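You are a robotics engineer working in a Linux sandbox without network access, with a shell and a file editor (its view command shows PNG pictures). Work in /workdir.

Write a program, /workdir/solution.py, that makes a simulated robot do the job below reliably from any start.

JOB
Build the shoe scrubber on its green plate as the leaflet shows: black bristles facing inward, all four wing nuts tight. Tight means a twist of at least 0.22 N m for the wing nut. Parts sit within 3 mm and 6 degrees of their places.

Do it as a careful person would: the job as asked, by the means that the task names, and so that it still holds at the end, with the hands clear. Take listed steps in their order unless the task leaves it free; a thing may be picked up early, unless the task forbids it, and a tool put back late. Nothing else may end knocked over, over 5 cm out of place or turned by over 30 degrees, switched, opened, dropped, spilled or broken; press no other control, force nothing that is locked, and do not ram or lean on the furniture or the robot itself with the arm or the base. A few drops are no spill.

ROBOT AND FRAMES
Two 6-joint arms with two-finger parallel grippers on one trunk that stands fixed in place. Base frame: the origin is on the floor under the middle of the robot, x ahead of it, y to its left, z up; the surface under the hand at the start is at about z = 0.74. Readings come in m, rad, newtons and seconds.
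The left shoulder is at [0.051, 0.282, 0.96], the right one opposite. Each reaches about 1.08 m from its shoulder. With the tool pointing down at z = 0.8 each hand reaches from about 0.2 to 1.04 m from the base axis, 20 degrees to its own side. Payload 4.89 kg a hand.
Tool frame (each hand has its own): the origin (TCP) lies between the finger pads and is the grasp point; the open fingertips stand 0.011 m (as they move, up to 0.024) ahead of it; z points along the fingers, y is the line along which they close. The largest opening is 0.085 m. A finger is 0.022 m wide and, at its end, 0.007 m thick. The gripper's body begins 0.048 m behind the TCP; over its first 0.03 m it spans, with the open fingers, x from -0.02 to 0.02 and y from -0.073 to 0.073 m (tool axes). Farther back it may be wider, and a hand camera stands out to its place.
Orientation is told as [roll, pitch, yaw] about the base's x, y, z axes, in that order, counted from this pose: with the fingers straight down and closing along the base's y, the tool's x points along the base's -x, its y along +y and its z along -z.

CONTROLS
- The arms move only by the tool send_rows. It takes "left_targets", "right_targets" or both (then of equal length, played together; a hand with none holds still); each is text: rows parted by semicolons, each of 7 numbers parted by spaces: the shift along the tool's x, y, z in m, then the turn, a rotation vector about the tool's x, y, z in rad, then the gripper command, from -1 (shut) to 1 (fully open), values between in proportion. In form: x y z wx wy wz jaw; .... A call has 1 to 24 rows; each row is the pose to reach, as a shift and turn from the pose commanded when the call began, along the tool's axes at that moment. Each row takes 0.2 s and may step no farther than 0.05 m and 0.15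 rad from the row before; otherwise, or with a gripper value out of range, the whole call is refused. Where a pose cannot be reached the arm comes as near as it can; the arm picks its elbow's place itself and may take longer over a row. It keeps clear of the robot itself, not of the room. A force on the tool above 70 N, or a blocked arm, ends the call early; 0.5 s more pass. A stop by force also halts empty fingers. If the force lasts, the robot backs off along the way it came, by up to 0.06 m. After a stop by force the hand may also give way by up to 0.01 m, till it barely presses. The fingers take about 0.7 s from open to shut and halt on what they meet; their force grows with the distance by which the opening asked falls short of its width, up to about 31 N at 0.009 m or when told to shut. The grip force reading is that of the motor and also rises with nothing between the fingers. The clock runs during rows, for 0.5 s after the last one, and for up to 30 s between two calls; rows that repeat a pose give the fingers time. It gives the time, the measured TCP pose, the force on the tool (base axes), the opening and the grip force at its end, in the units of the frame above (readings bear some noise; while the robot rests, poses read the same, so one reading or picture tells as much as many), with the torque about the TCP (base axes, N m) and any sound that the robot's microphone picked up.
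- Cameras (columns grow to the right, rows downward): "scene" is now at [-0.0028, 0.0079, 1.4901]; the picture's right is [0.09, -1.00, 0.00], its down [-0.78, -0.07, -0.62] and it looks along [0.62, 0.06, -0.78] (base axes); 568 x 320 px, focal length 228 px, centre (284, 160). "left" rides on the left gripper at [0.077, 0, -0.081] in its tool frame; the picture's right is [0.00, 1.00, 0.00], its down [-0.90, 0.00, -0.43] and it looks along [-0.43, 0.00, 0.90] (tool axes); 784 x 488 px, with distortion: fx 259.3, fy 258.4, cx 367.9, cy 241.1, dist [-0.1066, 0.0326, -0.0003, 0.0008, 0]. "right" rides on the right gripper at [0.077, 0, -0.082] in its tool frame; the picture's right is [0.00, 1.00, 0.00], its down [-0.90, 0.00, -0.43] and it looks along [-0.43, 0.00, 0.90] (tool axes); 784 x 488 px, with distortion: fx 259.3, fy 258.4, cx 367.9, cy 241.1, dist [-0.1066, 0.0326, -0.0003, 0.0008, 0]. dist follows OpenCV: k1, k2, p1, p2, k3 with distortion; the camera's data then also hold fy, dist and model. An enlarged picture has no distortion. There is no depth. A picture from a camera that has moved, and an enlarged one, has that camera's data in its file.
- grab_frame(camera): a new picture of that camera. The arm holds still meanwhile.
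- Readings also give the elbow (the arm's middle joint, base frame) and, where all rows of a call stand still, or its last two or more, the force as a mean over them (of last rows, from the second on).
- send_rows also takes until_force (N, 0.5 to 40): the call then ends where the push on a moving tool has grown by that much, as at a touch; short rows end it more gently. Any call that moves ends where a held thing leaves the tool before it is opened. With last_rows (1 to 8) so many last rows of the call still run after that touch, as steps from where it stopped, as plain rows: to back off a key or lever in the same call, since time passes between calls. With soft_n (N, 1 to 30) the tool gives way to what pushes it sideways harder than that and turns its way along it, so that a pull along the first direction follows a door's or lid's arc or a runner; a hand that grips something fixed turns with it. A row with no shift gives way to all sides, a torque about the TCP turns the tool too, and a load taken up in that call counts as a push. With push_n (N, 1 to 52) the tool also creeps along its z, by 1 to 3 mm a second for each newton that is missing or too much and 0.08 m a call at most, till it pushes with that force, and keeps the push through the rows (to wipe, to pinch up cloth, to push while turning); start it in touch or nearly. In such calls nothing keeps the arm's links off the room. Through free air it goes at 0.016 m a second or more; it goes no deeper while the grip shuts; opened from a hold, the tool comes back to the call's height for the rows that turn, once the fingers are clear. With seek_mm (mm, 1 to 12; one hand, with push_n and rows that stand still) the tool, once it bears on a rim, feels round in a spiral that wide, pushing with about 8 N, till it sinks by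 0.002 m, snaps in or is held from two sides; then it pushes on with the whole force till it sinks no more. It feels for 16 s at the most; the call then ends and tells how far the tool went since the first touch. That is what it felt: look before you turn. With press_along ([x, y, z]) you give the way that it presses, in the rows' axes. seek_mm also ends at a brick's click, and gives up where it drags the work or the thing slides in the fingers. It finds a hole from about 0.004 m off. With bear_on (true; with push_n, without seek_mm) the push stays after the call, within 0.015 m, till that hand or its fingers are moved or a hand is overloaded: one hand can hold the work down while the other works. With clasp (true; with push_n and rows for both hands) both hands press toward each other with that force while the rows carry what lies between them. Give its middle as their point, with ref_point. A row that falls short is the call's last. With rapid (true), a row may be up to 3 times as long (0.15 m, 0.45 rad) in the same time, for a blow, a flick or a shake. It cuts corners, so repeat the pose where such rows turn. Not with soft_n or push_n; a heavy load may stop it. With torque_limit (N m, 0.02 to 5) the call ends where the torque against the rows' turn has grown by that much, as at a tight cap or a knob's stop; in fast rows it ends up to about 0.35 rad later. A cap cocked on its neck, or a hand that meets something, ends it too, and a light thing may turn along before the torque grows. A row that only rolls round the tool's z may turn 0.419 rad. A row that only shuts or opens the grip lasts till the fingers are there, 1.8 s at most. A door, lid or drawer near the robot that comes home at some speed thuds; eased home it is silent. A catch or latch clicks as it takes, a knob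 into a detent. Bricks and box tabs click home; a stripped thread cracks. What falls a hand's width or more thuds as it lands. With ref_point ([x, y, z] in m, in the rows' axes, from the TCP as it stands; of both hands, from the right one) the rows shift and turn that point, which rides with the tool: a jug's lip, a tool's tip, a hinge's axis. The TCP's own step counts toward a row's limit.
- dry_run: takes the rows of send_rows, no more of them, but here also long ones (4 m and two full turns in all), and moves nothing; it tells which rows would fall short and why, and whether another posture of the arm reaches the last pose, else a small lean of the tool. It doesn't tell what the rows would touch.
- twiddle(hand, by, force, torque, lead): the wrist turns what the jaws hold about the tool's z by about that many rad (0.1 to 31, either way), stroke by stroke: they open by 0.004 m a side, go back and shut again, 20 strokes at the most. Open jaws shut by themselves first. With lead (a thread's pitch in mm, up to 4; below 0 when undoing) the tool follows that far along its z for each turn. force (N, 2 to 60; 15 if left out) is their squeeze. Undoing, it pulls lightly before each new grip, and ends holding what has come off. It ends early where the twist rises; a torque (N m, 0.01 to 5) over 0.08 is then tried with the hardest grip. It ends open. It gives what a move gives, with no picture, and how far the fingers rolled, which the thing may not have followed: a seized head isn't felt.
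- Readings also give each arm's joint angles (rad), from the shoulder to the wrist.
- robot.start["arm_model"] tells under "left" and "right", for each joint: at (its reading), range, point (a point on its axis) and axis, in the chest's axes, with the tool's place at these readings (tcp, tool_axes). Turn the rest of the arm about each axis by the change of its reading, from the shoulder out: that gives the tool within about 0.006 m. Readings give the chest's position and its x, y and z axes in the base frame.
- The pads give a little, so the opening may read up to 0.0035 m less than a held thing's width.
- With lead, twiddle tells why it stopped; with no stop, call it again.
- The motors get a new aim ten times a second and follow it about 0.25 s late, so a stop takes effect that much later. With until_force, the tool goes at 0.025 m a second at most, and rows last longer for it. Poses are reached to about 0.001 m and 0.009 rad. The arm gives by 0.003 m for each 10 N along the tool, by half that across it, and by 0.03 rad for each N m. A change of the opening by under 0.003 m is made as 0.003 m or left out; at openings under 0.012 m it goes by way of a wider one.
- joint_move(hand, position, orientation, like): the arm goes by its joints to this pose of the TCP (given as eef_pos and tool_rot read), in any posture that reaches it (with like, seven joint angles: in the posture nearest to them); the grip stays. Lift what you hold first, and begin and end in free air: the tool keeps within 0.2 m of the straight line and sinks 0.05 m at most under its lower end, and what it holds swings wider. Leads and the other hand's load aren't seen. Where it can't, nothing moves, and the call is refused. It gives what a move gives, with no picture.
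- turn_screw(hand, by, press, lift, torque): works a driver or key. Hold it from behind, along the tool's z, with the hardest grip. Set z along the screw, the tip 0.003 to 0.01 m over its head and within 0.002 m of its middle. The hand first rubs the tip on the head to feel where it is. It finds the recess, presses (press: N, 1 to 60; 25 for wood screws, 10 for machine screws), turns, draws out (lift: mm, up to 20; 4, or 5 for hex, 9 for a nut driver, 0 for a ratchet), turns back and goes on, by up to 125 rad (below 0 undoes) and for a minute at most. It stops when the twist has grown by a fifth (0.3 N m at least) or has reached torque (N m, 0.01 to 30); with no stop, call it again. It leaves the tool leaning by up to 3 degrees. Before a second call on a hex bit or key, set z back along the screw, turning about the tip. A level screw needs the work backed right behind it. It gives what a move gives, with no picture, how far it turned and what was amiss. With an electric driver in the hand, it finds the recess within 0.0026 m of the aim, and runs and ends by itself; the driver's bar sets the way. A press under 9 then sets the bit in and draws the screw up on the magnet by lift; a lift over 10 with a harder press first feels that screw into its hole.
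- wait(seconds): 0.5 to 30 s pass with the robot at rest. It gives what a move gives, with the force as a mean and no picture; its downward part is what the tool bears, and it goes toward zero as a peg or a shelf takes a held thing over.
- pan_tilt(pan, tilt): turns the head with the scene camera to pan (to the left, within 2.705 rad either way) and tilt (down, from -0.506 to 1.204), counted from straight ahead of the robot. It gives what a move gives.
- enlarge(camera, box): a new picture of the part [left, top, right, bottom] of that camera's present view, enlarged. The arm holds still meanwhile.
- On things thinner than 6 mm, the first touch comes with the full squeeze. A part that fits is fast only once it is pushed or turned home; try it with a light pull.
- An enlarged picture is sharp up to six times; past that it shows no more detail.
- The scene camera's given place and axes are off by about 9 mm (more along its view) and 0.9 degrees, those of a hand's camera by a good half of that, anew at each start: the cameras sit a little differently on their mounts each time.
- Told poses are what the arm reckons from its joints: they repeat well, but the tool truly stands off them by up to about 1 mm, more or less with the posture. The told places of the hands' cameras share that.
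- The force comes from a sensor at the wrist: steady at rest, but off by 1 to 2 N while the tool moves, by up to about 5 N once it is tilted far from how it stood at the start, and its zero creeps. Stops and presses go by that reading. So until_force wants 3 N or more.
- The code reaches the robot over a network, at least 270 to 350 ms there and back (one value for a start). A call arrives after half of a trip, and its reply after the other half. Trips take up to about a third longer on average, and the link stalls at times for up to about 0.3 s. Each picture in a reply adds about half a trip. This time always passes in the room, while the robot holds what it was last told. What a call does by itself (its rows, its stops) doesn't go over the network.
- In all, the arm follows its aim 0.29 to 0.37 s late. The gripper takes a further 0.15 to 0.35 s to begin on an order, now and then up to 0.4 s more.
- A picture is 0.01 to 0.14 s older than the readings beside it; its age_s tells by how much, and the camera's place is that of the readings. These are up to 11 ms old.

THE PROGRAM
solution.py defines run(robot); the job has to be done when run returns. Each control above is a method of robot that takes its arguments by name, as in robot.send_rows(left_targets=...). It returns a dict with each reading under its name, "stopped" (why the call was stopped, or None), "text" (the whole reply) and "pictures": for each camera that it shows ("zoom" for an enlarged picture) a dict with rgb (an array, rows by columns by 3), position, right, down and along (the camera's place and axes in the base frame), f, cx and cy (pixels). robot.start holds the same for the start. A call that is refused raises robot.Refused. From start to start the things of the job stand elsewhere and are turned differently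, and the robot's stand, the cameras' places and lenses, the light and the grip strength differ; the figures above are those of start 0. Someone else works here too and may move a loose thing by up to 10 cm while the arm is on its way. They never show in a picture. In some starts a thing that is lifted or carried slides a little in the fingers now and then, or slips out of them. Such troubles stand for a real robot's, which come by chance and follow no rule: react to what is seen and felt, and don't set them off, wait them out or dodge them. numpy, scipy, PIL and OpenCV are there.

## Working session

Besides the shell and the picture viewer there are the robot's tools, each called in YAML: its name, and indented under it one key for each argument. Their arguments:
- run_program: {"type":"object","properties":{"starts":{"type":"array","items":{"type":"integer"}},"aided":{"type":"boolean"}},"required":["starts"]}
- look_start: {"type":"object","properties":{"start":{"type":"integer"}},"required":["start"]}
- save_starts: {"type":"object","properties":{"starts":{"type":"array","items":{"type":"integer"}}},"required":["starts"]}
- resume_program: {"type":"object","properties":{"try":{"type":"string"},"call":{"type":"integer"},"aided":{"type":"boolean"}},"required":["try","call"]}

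Start 0 reads:
clock: 0.0
left_eef_pos: [0.4987, 0.2559, 1.0942]
left_tool_rot: [0.0, 0.002, 0.002]
left_ft_force: [0.0, 0.0, -0.1]
left_torque: [0.0, 0.0, 0.0]
left_width: 0.0852
left_grasp_force: 0.0
left_joint angles: [0.068, -0.094, 0.0, 1.785, 1.689, 1.571, 0.068]
left_elbow: [0.0189, 0.4159, 1.3829]
right_eef_pos: [0.6297, -0.2836, 1.1131]
right_tool_rot: [0.0, 0.0, 0.0]
right_ft_force: [-0.1, 0.2, 0.5]
right_torque: [-0.02, -0.02, 0.0]
right_width: 0.0852
right_grasp_force: 0.1
right_joint angles: [0.005, 0.187, 0.0, 1.442, 1.627, 1.571, 0.005]
right_elbow: [0.1389, -0.4131, 1.3782]
chest position: [-0.0001, -0.0, 0.96]
chest axes: [[1.0, 0.0, 0.0], [0.0, 1.0, 0.0], [0.0, 0.0, 1.0]]
head pan, tilt: [0.094, 0.899]
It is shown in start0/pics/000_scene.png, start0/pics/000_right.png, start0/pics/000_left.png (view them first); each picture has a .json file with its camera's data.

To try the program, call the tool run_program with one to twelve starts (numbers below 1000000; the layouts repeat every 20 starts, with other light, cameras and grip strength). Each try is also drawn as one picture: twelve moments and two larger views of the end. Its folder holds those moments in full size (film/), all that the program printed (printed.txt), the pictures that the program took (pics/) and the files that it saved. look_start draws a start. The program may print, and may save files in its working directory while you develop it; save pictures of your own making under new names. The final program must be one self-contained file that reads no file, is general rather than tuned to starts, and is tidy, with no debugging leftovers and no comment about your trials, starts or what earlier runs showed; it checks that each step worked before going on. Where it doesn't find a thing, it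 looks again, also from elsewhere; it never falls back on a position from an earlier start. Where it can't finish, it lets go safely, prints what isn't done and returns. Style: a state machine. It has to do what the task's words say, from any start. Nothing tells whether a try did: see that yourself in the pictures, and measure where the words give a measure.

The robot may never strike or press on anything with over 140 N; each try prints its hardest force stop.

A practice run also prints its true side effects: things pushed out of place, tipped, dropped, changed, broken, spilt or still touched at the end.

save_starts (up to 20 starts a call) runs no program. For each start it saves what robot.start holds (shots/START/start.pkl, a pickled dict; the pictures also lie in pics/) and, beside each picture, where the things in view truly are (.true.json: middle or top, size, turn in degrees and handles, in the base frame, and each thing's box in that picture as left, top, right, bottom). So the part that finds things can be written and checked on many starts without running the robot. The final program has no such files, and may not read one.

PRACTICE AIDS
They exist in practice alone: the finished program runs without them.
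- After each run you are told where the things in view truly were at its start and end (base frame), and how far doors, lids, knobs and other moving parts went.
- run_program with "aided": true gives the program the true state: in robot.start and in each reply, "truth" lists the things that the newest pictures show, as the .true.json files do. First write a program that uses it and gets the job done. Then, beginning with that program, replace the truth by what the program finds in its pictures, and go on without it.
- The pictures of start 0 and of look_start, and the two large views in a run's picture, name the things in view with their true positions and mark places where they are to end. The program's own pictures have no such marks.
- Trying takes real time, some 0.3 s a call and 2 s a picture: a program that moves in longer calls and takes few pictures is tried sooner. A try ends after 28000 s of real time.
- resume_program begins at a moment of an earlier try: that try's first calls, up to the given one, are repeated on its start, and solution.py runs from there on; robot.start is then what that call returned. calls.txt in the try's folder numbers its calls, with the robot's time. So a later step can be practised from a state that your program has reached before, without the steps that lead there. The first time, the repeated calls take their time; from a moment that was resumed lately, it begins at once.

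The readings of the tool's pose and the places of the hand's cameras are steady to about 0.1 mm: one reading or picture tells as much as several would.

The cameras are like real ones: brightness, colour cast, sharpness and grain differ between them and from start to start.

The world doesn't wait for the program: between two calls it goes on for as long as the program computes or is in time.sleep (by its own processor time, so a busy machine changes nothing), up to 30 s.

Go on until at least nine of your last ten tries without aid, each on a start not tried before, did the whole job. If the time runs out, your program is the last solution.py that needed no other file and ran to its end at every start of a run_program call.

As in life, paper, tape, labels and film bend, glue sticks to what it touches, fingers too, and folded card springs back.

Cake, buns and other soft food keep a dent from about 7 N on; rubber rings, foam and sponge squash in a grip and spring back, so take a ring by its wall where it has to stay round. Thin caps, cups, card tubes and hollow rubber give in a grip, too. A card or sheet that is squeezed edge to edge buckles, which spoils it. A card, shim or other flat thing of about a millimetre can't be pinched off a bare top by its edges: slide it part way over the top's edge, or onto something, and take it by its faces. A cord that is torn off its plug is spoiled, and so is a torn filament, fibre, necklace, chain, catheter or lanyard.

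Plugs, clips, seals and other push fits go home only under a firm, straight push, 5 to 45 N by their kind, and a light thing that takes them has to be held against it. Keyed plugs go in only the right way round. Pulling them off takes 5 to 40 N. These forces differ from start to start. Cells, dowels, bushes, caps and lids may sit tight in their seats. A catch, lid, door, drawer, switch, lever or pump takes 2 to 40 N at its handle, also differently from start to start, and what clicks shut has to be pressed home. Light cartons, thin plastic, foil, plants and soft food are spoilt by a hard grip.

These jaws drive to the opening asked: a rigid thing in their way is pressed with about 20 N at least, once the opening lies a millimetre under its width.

```bash
cd /workdir; ls -laR . | head -50; cat start0/pics/*.json; nproc; free -g
```

```text
.:
total 16
drwxr-xr-x  4 agent agent 4096 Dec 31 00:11 .
drwxr-xr-x 22 root  root  4096 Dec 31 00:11 ..
drwxr-xr-x  2 agent agent 4096 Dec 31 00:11 pics
drwxr-xr-x  3 agent agent 4096 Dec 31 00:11 start0

./pics:
total 8
drwxr-xr-x 2 agent agent 4096 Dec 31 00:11 .
drwxr-xr-x 4 agent agent 4096 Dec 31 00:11 ..

./start0:
total 12
drwxr-xr-x 3 agent agent 4096 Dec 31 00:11 .
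drwxr-xr-x 4 agent agent 4096 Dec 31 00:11 ..
drwxr-xr-x 2 agent agent 4096 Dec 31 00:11 pics

./start0/pics:
total 1184
drwxr-xr-x 2 agent agent   4096 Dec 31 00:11 .
drwxr-xr-x 3 agent agent   4096 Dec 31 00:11 ..
-rw-r--r-- 1 agent agent    272 Jan  1  1970 000_left.json
-rw-r--r-- 1 agent agent 425011 Jan  1  1970 000_left.png
-rw-r--r-- 1 agent agent    277 Jan  1  1970 000_right.json
-rw-r--r-- 1 agent agent 480898 Jan  1  1970 000_right.png
-rw-r--r-- 1 agent agent    199 Jan  1  1970 000_scene.json
-rw-r--r-- 1 agent agent 279544 Jan  1  1970 000_scene.png
{"position": [0.422, 0.255, 1.1764], "right": [-0.0017, 1.0, -0.0017], "down": [0.903, 0.0022, 0.4296], "along": [0.4296, -0.0008, -0.903], "f": 259.3, "cx": 367.9, "cy": 241.1, "fy": 258.4, "dist": [-0.1066, 0.0326, -0.0003, 0.0008, 0], "model": "radial", "age_s": 0.038}{"position": [0.5525, -0.2819, 1.1943], "right": [-0.0007, 1.0, -0.0012], "down": [0.9029, 0.0011, 0.4298], "along": [0.4298, -0.0008, -0.9029], "f": 259.3, "cx": 367.9, "cy": 241.1, "fy": 258.4, "dist": [-0.1066, 0.0326, -0.0003, 0.0008, 0], "model": "radial", "age_s": 0.032}{"position": [-0.0028, 0.0079, 1.4901], "right": [0.0941, -0.9956, 0.0], "down": [-0.7792, -0.0737, -0.6224], "along": [0.6196, 0.0586, -0.7827], "f": 227.6, "cx": 284.0, "cy": 160.0, "age_s": 0.052}2
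               total        used        free      shared  buff/cache   available
Mem:               3           0           3           0           0           3
Swap:              0           0           0
```

View /workdir/start0/pics/000_scene.png

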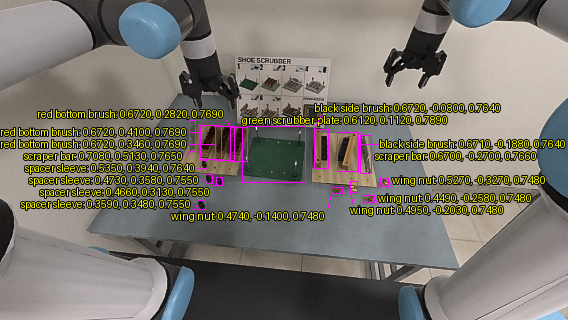

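View /workdir/start0/pics/000_right.png

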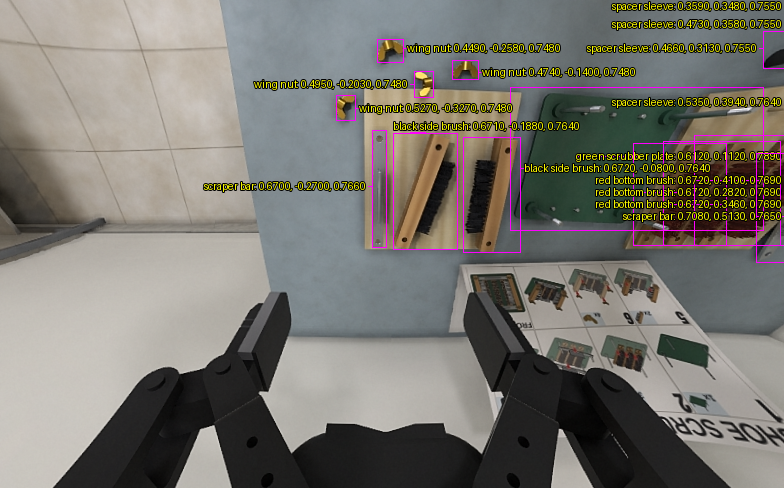

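View /workdir/start0/pics/000_left.png

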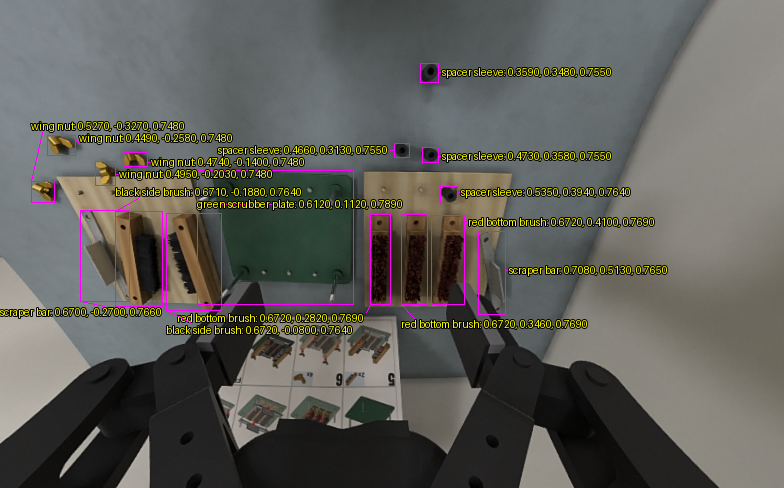

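```bash
cd /workdir; cat > solution.py <<'EOF'
import numpy as np
def run(robot):
    s = robot.start
    for k,v in s.items():
        if k not in ('pictures',): print(k, ':', v)
    for k,v in s['pictures'].items():
        print(k, {a:b for a,b in v.items() if a!='rgb'})
    r = robot.enlarge(camera='scene', box=[230,50,340,125])
    print(r['text'])
    print({a:b for a,b in r['pictures']['zoom'].items() if a!='rgb'}, r['pictures']['zoom']['rgb'].shape)
    r = robot.enlarge(camera='scene', box=[230,50,290,95])
    r = robot.enlarge(camera='scene', box=[280,50,340,95])
    r = robot.enlarge(camera='scene', box=[230,85,290,125])
    r = robot.enlarge(camera='scene', box=[280,85,340,125])
    r = robot.enlarge(camera='scene', box=[170,110,400,220])
    r = robot.enlarge(camera='right', box=[440,250,784,460])
    print({a:b for a,b in r['pictures']['zoom'].items() if a!='rgb'}, r['pictures']['zoom']['rgb'].shape)
    r = robot.enlarge(camera='left', box=[210,160,520,320])
    print(r['text'])
EOF
```

```text
(no output)
```

run_program:
  starts: [0]
  aided: true

```text
start 0: the program ran to its end; ended at 4 s after 8 calls; force stops 0; side effects: none; picture: runs/001_start0/film.png
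truly, at the start (base frame, m): green scrubber plate middle [0.612, 0.112, 0.789], turned -92.0 degrees; red bottom brush middle [0.672, 0.282, 0.769], turned -90.0 degrees; red bottom brush middle [0.672, 0.346, 0.769], turned -90.0 degrees; red bottom brush middle [0.672, 0.41, 0.769], turned -90.0 degrees; scraper bar middle [0.708, 0.513, 0.765], turned 21.0 degrees; black side brush middle [0.672, -0.08, 0.764], turned -90.0 degrees; scraper bar middle [0.67, -0.27, 0.766], turned 0.0 degrees; black side brush middle [0.671, -0.188, 0.764], turned 75.0 degrees; spacer sleeve middle [0.359, 0.348, 0.755], turned -157.0 degrees; spacer sleeve middle [0.473, 0.358, 0.755], turned 9.0 degrees; spacer sleeve middle [0.466, 0.313, 0.755], turned -103.0 degrees; spacer sleeve middle [0.535, 0.394, 0.764], turned -105.0 degrees; wing nut middle [0.495, -0.203, 0.748], turned 13.0 degrees; wing nut middle [0.474, -0.14, 0.748], turned 91.0 degrees; wing nut middle [0.527, -0.327, 0.748], turned 149.0 degrees; wing nut middle [0.449, -0.258, 0.748], turned 109.0 degrees
truly, at the end (base frame, m): green scrubber plate middle [0.612, 0.112, 0.789], turned -92.0 degrees; red bottom brush middle [0.672, 0.282, 0.769], turned -90.0 degrees; red bottom brush middle [0.672, 0.346, 0.769], turned -90.0 degrees; red bottom brush middle [0.672, 0.41, 0.769], turned -90.0 degrees; scraper bar middle [0.708, 0.513, 0.765], turned 21.0 degrees; black side brush middle [0.672, -0.08, 0.764], turned -90.0 degrees; scraper bar middle [0.67, -0.27, 0.766], turned 0.0 degrees; black side brush middle [0.671, -0.188, 0.764], turned 75.0 degrees; spacer sleeve middle [0.359, 0.348, 0.755], turned -157.0 degrees; spacer sleeve middle [0.473, 0.358, 0.755], turned 9.0 degrees; spacer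 sleeve middle [0.466, 0.313, 0.755], turned -103.0 degrees; spacer sleeve middle [0.535, 0.394, 0.764], turned -105.0 degrees; wing nut middle [0.495, -0.203, 0.748], turned 13.0 degrees; wing nut middle [0.474, -0.14, 0.748], turned 91.0 degrees; wing nut middle [0.527, -0.327, 0.748], turned 149.0 degrees; wing nut middle [0.449, -0.258, 0.748], turned 109.0 degrees
 -0.001], [0.001, 0.0002, 1.0]], 'slides': [False, False, False, False, False, False, False], 'tcp': [0.4987, 0.2559, 0.1341], 'tool_axes': [[-1.0, -0.0009, 0.001], [-0.0009, 1.0, -0.0002], [-0.001, -0.0002, -1.0]]}, 'right': {'at': [0.00471, 0.18692, 0.0, 1.44094, 1.62734, 1.57045, 0.00454], 'range': [[-2.96706, 2.96706], [-1.65806, 1.95477], [0.0, 0.0], [0.03491, 2.86234], [-1.15192, 4.76475], [-2.96706, 2.96706], [-3.05433, 3.05433]], 'point': [[0.06, -0.42, 0.0], [0.0594, -0.282, 0.0], [0.0594, -0.282, 0.0], [0.139, -0.4126, 0.4176], [0.5303, -0.4108, 0.3952], [0.5297, -0.2838, 0.3952], [0.6297, -0.2833, 0.2951]], 'axis': [[0.0, 0.0, 1.0], [-0.0047, 1.0, 0.0], [0.0, 0.0, 0.0], [-0.0047, 1.0, 0.0], [0.0047, -1.0, 0.0], [-1.0, -0.0047, 0.0007], [-0.0007, 0.0003, -1.0]], 'slides': [False, False, False, False, False, False, False], 'tcp': [0.6296, -0.2833, 0.1531], 'tool_axes': [[-1.0, -0.0001, 0.0007], [-0.0001, 1.0, 0.0003], [-0.0007, 0.0003, -1.0]]}}
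scene {'position': array([-0.0028,  0.0079,  1.4901]), 'right': array([ 0.0941, -0.9956,  0.    ]), 'down': array([-0.7792, -0.0737, -0.6224]), 'along': array([ 0.6196,  0.0586, -0.7827]), 'f': 227.6, 'cx': 284.0, 'cy': 160.0, 'age_s': 0.052}
right {'position': array([ 0.5525, -0.2819,  1.1943]), 'right': array([-7.0e-04,  1.0e+00, -1.2e-03]), 'down': array([0.9029, 0.0011, 0.4298]), 'along': array([ 4.298e-01, -8.000e-04, -9.029e-01]), 'f': 259.3, 'cx': 367.9, 'cy': 241.1, 'fy': 258.4, 'dist': array([-0.1066,  0.0326, -0.0003,  0.0008,  0.    ]), 'model': 'radial', 'age_s': 0.032}
left {'position': array([0.422 , 0.255 , 1.1764]), 'right': array([-0.0017,  1.    , -0.0017]), 'down': array([0.903 , 0.0022, 0.4296]), 'along': array([ 4.296e-01, -8.000e-04, -9.030e-01]), 'f': 259.3, 'cx': 367.9, 'cy': 241.1, 'fy': 258.4, 'dist': array([-0.1066,  0.0326, -0.0003,  0.0008,  0.    ]), 'model': 'radial', 'age_s': 0.038}
4.27 times; it has an f, cx and cy of its own
{'position': array([-0.0028,  0.0079,  1.4901]), 'right': array([ 0.0941, -0.9956,  0.    ]), 'down': array([-0.7792, -0.0737, -0.6224]), 'along': array([ 0.6196,  0.0586, -0.7827]), 'f': 971.2, 'cx': 279.7, 'cy': 469.3, 'age_s': 0.045} (320, 568, 3)
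{'position': array([ 0.5525, -0.282 ,  1.1944]), 'right': array([-7.0e-04,  1.0e+00, -1.3e-03]), 'down': array([0.9028, 0.0012, 0.4301]), 'along': array([ 4.301e-01, -9.000e-04, -9.028e-01]), 'f': 548.4, 'cx': -143.0, 'cy': -19.1, 'age_s': 0.051} (488, 784, 3)
2.41 times; it has an f, cx and cy of its own
```

save_starts:
  starts: [0,1,2,3,4,5,6,7,8,9,10,11,12,13,14,15,16,17,18,19]

```text
shots/0: start.pkl, pics/000_scene.true.json, pics/000_right.true.json, pics/000_left.true.json
shots/1: start.pkl, pics/000_scene.true.json, pics/000_right.true.json, pics/000_left.true.json
shots/2: start.pkl, pics/000_scene.true.json, pics/000_right.true.json, pics/000_left.true.json
shots/3: start.pkl, pics/000_scene.true.json, pics/000_right.true.json, pics/000_left.true.json
shots/4: start.pkl, pics/000_scene.true.json, pics/000_right.true.json, pics/000_left.true.json
shots/5: start.pkl, pics/000_scene.true.json, pics/000_right.true.json, pics/000_left.true.json
shots/6: start.pkl, pics/000_scene.true.json, pics/000_right.true.json, pics/000_left.true.json
shots/7: start.pkl, pics/000_scene.true.json, pics/000_right.true.json, pics/000_left.true.json
shots/8: start.pkl, pics/000_scene.true.json, pics/000_right.true.json, pics/000_left.true.json
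shots/9: start.pkl, pics/000_scene.true.json, pics/000_right.true.json, pics/000_left.true.json
shots/10: start.pkl, pics/000_scene.true.json, pics/000_right.true.json, pics/000_left.true.json
shots/11: start.pkl, pics/000_scene.true.json, pics/000_right.true.json, pics/000_left.true.json
shots/12: start.pkl, pics/000_scene.true.json, pics/000_right.true.json, pics/000_left.true.json
shots/13: start.pkl, pics/000_scene.true.json, pics/000_right.true.json, pics/000_left.true.json
shots/14: start.pkl, pics/000_scene.true.json, pics/000_right.true.json, pics/000_left.true.json
shots/15: start.pkl, pics/000_scene.true.json, pics/000_right.true.json, pics/000_left.true.json
shots/16: start.pkl, pics/000_scene.true.json, pics/000_right.true.json, pics/000_left.true.json
shots/17: start.pkl, pics/000_scene.true.json, pics/000_right.true.json, pics/000_left.true.json
shots/18: start.pkl, pics/000_scene.true.json, pics/000_right.true.json, pics/000_left.true.json
shots/19: start.pkl, pics/000_scene.true.json, pics/000_right.true.json, pics/000_left.true.json
```

```bash
cd /workdir; ls -R runs/001_start0 shots/0; cat runs/001_start0/printed.txt | head -c 9000; echo; cat shots/0/pics/000_scene.true.json; cat runs/001_start0/calls.txt
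```

```text
runs/001_start0:
calls.txt
film
film.png
pics
printed.txt
solution.py

runs/001_start0/film:
00_0s.png
01_0s.png
02_0s.png
03_0s.png
04_0s.png
05_0s.png
06_4s.png
07_4s.png
08_4s.png
09_4s.png
10_4s.png
11_4s.png

runs/001_start0/pics:
000_left.json
000_left.png
000_right.json
000_right.png
000_scene.json
000_scene.png
001_zoom.json
001_zoom.png
002_zoom.json
002_zoom.png
003_zoom.json
003_zoom.png
004_zoom.json
004_zoom.png
005_zoom.json
005_zoom.png
006_zoom.json
006_zoom.png
007_zoom.json
007_zoom.png
008_zoom.json
008_zoom.png

shots/0:
pics
start.pkl

shots/0/pics:
000_left.json
000_left.png
000_left.true.json
000_right.json
000_right.png
000_right.true.json
000_scene.json
000_scene.png
000_scene.true.json
stopped : None
text : clock: 0.0
left_eef_pos: [0.4987, 0.2559, 1.0942]
left_tool_rot: [0.0, 0.002, 0.002]
left_ft_force: [0.0, 0.0, -0.1]
left_torque: [0.0, 0.0, 0.0]
left_width: 0.0852
left_grasp_force: 0.0
left_joint angles: [0.068, -0.094, 0.0, 1.785, 1.689, 1.571, 0.068]
left_elbow: [0.0189, 0.4159, 1.3829]
right_eef_pos: [0.6297, -0.2836, 1.1131]
right_tool_rot: [0.0, 0.0, 0.0]
right_ft_force: [-0.1, 0.2, 0.5]
right_torque: [-0.02, -0.02, 0.0]
right_width: 0.0852
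right_grasp_force: 0.1
right_joint angles: [0.005, 0.187, 0.0, 1.442, 1.627, 1.571, 0.005]
right_elbow: [0.1389, -0.4131, 1.3782]
chest position: [-0.0001, -0.0, 0.96]
chest axes: [[1.0, 0.0, 0.0], [0.0, 1.0, 0.0], [0.0, 0.0, 1.0]]
head pan, tilt: [0.094, 0.899]
clock : 0.0
left_eef_pos : [0.4987, 0.2559, 1.0942]
left_tool_rot : [0.0, 0.002, 0.002]
left_ft_force : [0.0, 0.0, -0.1]
left_torque : [0.0, 0.0, 0.0]
left_width : 0.0852
left_grasp_force : 0.0
left_joint angles : [0.068, -0.094, 0.0, 1.785, 1.689, 1.571, 0.068]
left_elbow : [0.0189, 0.4159, 1.3829]
right_eef_pos : [0.6297, -0.2836, 1.1131]
right_tool_rot : [0.0, 0.0, 0.0]
right_ft_force : [-0.1, 0.2, 0.5]
right_torque : [-0.02, -0.02, 0.0]
right_width : 0.0852
right_grasp_force : 0.1
right_joint angles : [0.005, 0.187, 0.0, 1.442, 1.627, 1.571, 0.005]
right_elbow : [0.1389, -0.4131, 1.3782]
chest position : [-0.0001, -0.0, 0.96]
chest axes : [[1.0, 0.0, 0.0], [0.0, 1.0, 0.0], [0.0, 0.0, 1.0]]
head pan, tilt : [0.094, 0.899]
truth : [{'name': 'green scrubber plate', 'centre': [0.612, 0.112, 0.789], 'size': [0.24, 0.216, 0.098], 'yaw': -92.0, 'tilt': 0, 'foot_top_z': [0.74, 0.838]}, {'name': 'red bottom brush', 'centre': [0.672, 0.282, 0.769], 'size': [0.032, 0.192, 0.04], 'yaw': -90.0, 'tilt': 0, 'foot_top_z': [0.749, 0.789]}, {'name': 'red bottom brush', 'centre': [0.672, 0.346, 0.769], 'size': [0.032, 0.192, 0.04], 'yaw': -90.0, 'tilt': 0, 'foot_top_z': [0.749, 0.789]}, {'name': 'red bottom brush', 'centre': [0.672, 0.41, 0.769], 'size': [0.032, 0.192, 0.04], 'yaw': -90.0, 'tilt': 0, 'foot_top_z': [0.749, 0.789]}, {'name': 'scraper bar', 'centre': [0.708, 0.513, 0.765], 'size': [0.212, 0.02, 0.034], 'yaw': 21.0, 'tilt': 10, 'foot_top_z': [0.74, 0.79]}, {'name': 'black side brush', 'centre': [0.672, -0.08, 0.764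], 'size': [0.053, 0.2, 0.03], 'yaw': -90.0, 'tilt': 0, 'foot_top_z': [0.749, 0.779]}, {'name': 'scraper bar', 'centre': [0.67, -0.27, 0.766], 'size': [0.212, 0.02, 0.034], 'yaw': 0.0, 'tilt': 0, 'foot_top_z': [0.749, 0.783]}, {'name': 'black side brush', 'centre': [0.671, -0.188, 0.764], 'size': [0.053, 0.2, 0.03], 'yaw': 75.0, 'tilt': 0, 'foot_top_z': [0.749, 0.779]}, {'name': 'spacer sleeve', 'centre': [0.359, 0.348, 0.755], 'size': [0.019, 0.019, 0.03], 'yaw': -157.0, 'tilt': 0, 'foot_top_z': [0.74, 0.77]}, {'name': 'spacer sleeve', 'centre': [0.473, 0.358, 0.755], 'size': [0.019, 0.019, 0.03], 'yaw': 9.0, 'tilt': 0, 'foot_top_z': [0.74, 0.77]}, {'name': 'spacer sleeve', 'centre': [0.466, 0.313, 0.755], 'size': [0.019, 0.019, 0.03], 'yaw': -103.0, 'tilt': 0, 'foot_top_z': [0.74, 0.77]}, {'name': 'spacer sleeve', 'centre': [0.535, 0.394, 0.764], 'size': [0.019, 0.019, 0.03], 'yaw': -105.0, 'tilt': 0, 'foot_top_z': [0.749, 0.779]}, {'name': 'wing nut', 'centre': [0.495, -0.203, 0.748], 'size': [0.039, 0.016, 0.022], 'yaw': 13.0, 'tilt': 86, 'foot_top_z': [0.733, 0.763]}, {'name': 'wing nut', 'centre': [0.474, -0.14, 0.748], 'size': [0.039, 0.016, 0.022], 'yaw': 91.0, 'tilt': 90, 'foot_top_z': [0.74, 0.756]}, {'name': 'wing nut', 'centre': [0.527, -0.327, 0.748], 'size': [0.039, 0.016, 0.022], 'yaw': 149.0, 'tilt': 90, 'foot_top_z': [0.74, 0.756]}, {'name': 'wing nut', 'centre': [0.449, -0.258, 0.748], 'size': [0.039, 0.016, 0.022], 'yaw': 109.0, 'tilt': 90, 'foot_top_z': [0.74, 0.756]}]
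arm_model : {'left': {'at': [0.06772, -0.0946, 0.00017, 1.7853, 1.68983, 1.57045, 0.06877], 'range': [[-2.96706, 2.96706], [-1.65806, 1.95477], [0.0, 0.0], [0.03491, 2.86234], [-1.15192, 4.76475], [-2.96706, 2.96706], [-3.05433, 3.05433]], 'point': [[0.06, 0.42, 0.0], [0.0507, 0.2823, 0.0], [0.0507, 0.2823, 0.0], [0.0195, 0.4157, 0.4231], [0.4078, 0.3894, 0.3762], [0.3992, 0.2627, 0.3762], [0.4988, 0.2559, 0.2761]], 'axis': [[0.0, 0.0, -1.0], [0.0677, 0.9977, 0.0], [0.0, 0.0, 0.0], [0.0677, 0.9977, 0.0], [-0.0677, -0.9977, 0.0], [0.9977, -0.0677, -0.001], [0.001, 0.0002, 1.0]], 'slides': [False, False, False, False, False, False, False], 'tcp': [0.4987, 0.2559, 0.1341], 'tool_axes': [[-1.0, -0.0009, 0.001], [-0.0009, 1.0, -0.0002], [-0.001, -0.0002, -1.0]]}, 'right': {'at': [0.00471, 0.18692, 0.0, 1.44094, 1.62734, 1.57045, 0.00454], 'range': [[-2.96706, 2.96706], [-1.65806, 1.95477], [0.0, 0.0], [0.03491, 2.86234], [-1.15192, 4.76475], [-2.96706, 2.96706], [-3.05433, 3.05433]], 'point': [[0.06, -0.42, 0.0], [0.0594, -0.282, 0.0], [0.0594, -0.282, 0.0], [0.139, -0.4126, 0.4176], [0.5303, -0.4108, 0.3952], [0.5297, -0.2838, 0.3952], [0.6297, -0.2833, 0.2951]], 'axis': [[0.0, 0.0, 1.0], [-0.0047, 1.0, 0.0], [0.0, 0.0, 0.0], [-0.0047, 1.0, 0.0], [0.0047, -1.0, 0.0], [-1.0, -0.0047, 0.0007], [-0.0007, 0.0003, -1.0]], 'slides': [False, False, False, False, False, False, False], 'tcp': [0.6296, -0.2833, 0.1531], 'tool_axes': [[-1.0, -0.0001, 0.0007], [-0.0001, 1.0, 0.0003], [-0.0007, 0.0003, -1.0]]}}
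scene {'position': array([-0.0028,  0.0079,  1.4901]), 'right': array([ 0.0941, -0.9956,  0.    ]), 'down': array([-0.7792, -0.0737, -0.6224]), 'along': array([ 0.6196,  0.0586, -0.7827]), 'f': 227.6, 'cx': 284.0, 'cy': 160.0, 'age_s': 0.052}
right {'position': array([ 0.5525, -0.2819,  1.1943]), 'right': array([-7.0e-04,  1.0e+00, -1.2e-03]), 'down': array([0.9029, 0.0011, 0.4298]), 'along': array([ 4.298e-01, -8.000e-04, -9.029e-01]), 'f': 259.3, 'cx': 367.9, 'cy': 241.1, 'fy': 258.4, 'dist': array([-0.1066,  0.0326, -0.0003,  0.0008,  0.    ]), 'model': 'radial', 'age_s': 0.032}
left {'position': array([0.422 , 0.255 , 1.1764]), 'right': array([-0.0017,  1.    , -0.0017]), 'down': array([0.903 , 0.0022, 0.4296]), 'along': array([ 4.296e-01, -8.000e-04, -9.030e-01]), 'f': 259.3, 'cx': 367.9, 'cy': 241.1, 'fy': 258.4, 'dist': array([-0.1066,  0.0326, -0.0003,  0.0008,  0.    ]), 'model': 'radial', 'age_s': 0.038}
4.27 times; it has an f, cx and cy of its own
{'position': array([-0.0028,  0.0079,  1.4901]), 'right': array([ 0.0941, -0.9956,  0.    ]), 'down': array([-0.7792, -0.0737, -0.6224]), 'along': array([ 0.6196,  0.0586, -0.7827]), 'f': 971.2, 'cx': 279.7, 'cy': 469.3, 'age_s': 0.045} (320, 568, 3)
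{'position': array([ 0.5525, -0.282 ,  1.1944]), 'right': array([-7.0e-04,  1.0e+00, -1.3e-03]), 'down': array([0.9028, 0.0012, 0.4301]), 'along': array([ 4.301e-01, -9.000e-04, -9.028e-01]), 'f': 548.4, 'cx': -143.0, 'cy': -19.1, 'age_s': 0.051} (488, 784, 3)
2.41 times; it has an f, cx and cy of its own

{"time_s": 0.0, "things": [{"name": "green scrubber plate", "centre": [0.612, 0.112, 0.789], "size": [0.24, 0.216, 0.098], "yaw": -92.0, "tilt": 0, "foot_top_z": [0.74, 0.838], "box": [242, 126, 305, 182]}, {"name": "red bottom brush", "centre": [0.672, 0.282, 0.769], "size": [0.032, 0.192, 0.04], "yaw": -90.0, "tilt": 0, "foot_top_z": [0.749, 0.789], "box": [230, 127, 247, 161]}, {"name": "red bottom brush", "centre": [0.672, 0.346, 0.769], "size": [0.032, 0.192, 0.04], "yaw": -90.0, "tilt": 0, "foot_top_z": [0.749, 0.789], "box": [215, 126, 234, 160]}, {"name": "red bottom brush", "centre": [0.672, 0.41, 0.769], "size": [0.032, 0.192, 0.04], "yaw": -90.0, "tilt": 0, "foot_top_z": [0.749, 0.789], "box": [200, 125, 221, 159]}, {"name": "scraper bar", "centre": [0.708, 0.513, 0.765], "size": [0.212, 0.02, 0.034], "yaw": 21.0, "tilt": 10, "foot_top_z": [0.74, 0.79], "box": [189, 120, 195, 151]}, {"name": "black side brush", "centre": [0.672, -0.08, 0.764], "size": [0.053, 0.2, 0.03], "yaw": -90.0, "tilt": 0, "foot_top_z": [0.749, 0.779], "box": [314, 129, 328, 168]}, {"name": "scraper bar", "centre": [0.67, -0.27, 0.766], "size": [0.212, 0.02, 0.034], "yaw": 0.0, "tilt": 0, "foot_top_z": [0.749, 0.783], "box": [360, 135, 371, 173]}, {"name": "black side brush", "centre": [0.671, -0.188, 0.764], "size": [0.053, 0.2, 0.03], "yaw": 75.0, "tilt": 0, "foot_top_z": [0.749, 0.779], "box": [337, 132, 358, 171]}, {"name": "spacer sleeve", "centre": [0.359, 0.348, 0.755], "size":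 [0.019, 0.019, 0.03], "yaw": -157.0, "tilt": 0, "foot_top_z": [0.74, 0.77], "box": [197, 200, 205, 209]}, {"name": "spacer sleeve", "centre": [0.473, 0.358, 0.755], "size": [0.019, 0.019, 0.03], "yaw": 9.0, "tilt": 0, "foot_top_z": [0.74, 0.77], "box": [205, 174, 212, 183]}, {"name": "spacer sleeve", "centre": [0.466, 0.313, 0.755], "size": [0.019, 0.019, 0.03], "yaw": -103.0, "tilt": 0, "foot_top_z": [0.74, 0.77], "box": [216, 177, 222, 185]}, {"name": "spacer sleeve", "centre": [0.535, 0.394, 0.764], "size": [0.019, 0.019, 0.03], "yaw": -105.0, "tilt": 0, "foot_top_z": [0.749, 0.779], "box": [201, 160, 207, 168]}, {"name": "wing nut", "centre": [0.495, -0.203, 0.748], "size": [0.039, 0.016, 0.022], "yaw": 13.0, "tilt": 86, "foot_top_z": [0.733, 0.763], "box": [350, 181, 357, 192]}, {"name": "wing nut", "centre": [0.474, -0.14, 0.748], "size": [0.039, 0.016, 0.022], "yaw": 91.0, "tilt": 90, "foot_top_z": [0.74, 0.756], "box": [331, 187, 342, 193]}, {"name": "wing nut", "centre": [0.527, -0.327, 0.748], "size": [0.039, 0.016, 0.022], "yaw": 149.0, "tilt": 90, "foot_top_z": [0.74, 0.756], "box": [380, 178, 388, 186]}, {"name": "wing nut", "centre": [0.449, -0.258, 0.748], "size": [0.039, 0.016, 0.022], "yaw": 109.0, "tilt": 90, "foot_top_z": [0.74, 0.756], "box": [363, 195, 374, 202]}]}1 0.3 s enlarge
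2 0.8 s enlarge
3 1.3 s enlarge
4 1.8 s enlarge
5 2.2 s enlarge
6 2.7 s enlarge
7 3.2 s enlarge
8 3.6 s enlarge
```

View /workdir/runs/001_start0/film.png

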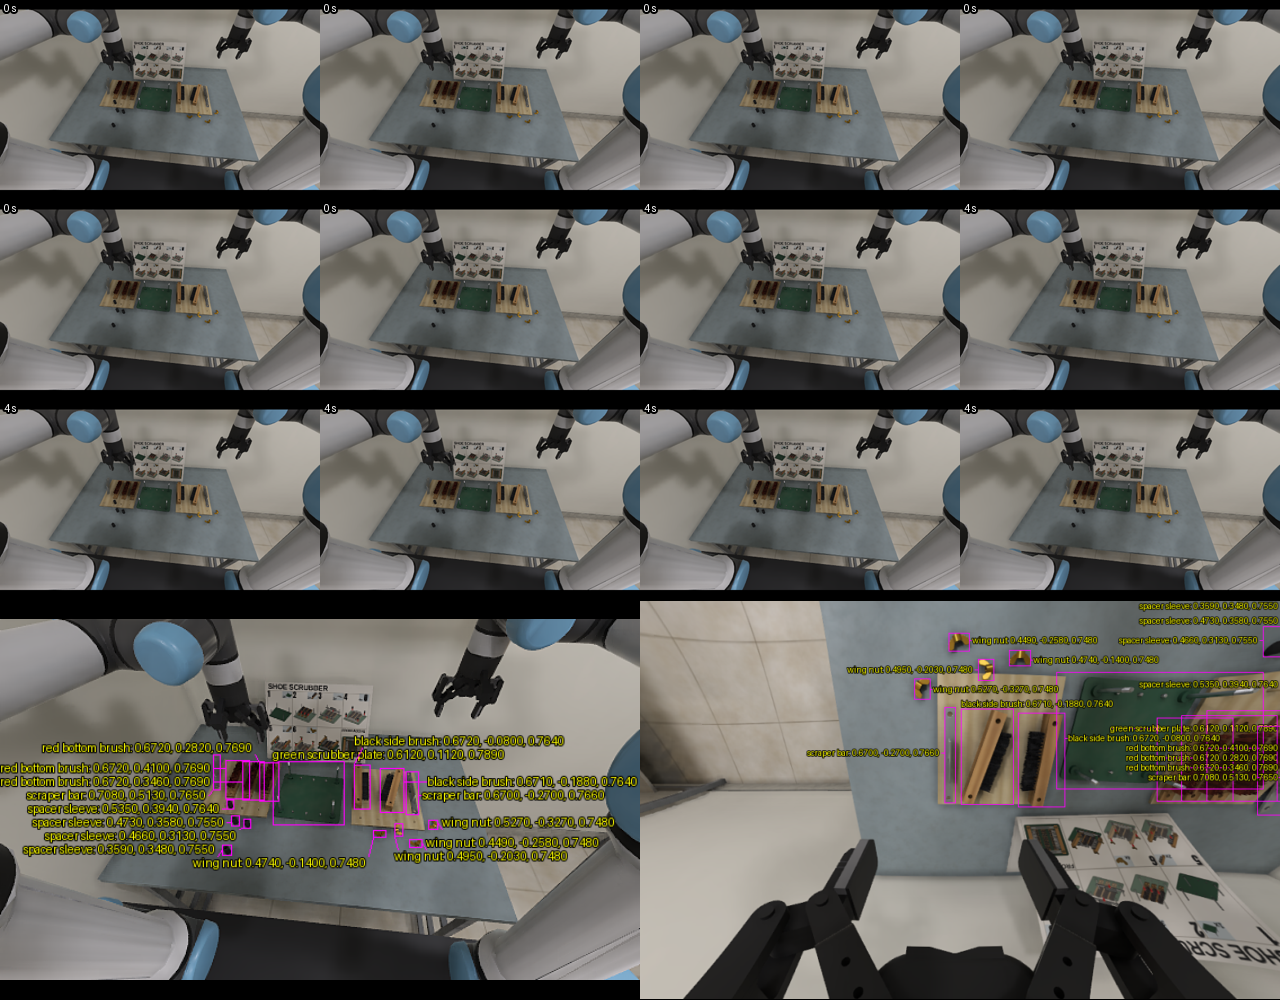

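```bash
cd /workdir; python3 -c "
from PIL import Image
ims=[Image.open(f'runs/001_start0/pics/00{i}_zoom.png') for i in range(1,7)]
W=Image.new('RGB',(568*2,320*3))
for i,m in enumerate(ims): W.paste(m,((i%2)*568,(i//2)*320))
W=W.resize((568*3,320*9//2),Image.LANCZOS)
W.save('pics/a.png')
"
```

```text
(no output)
```

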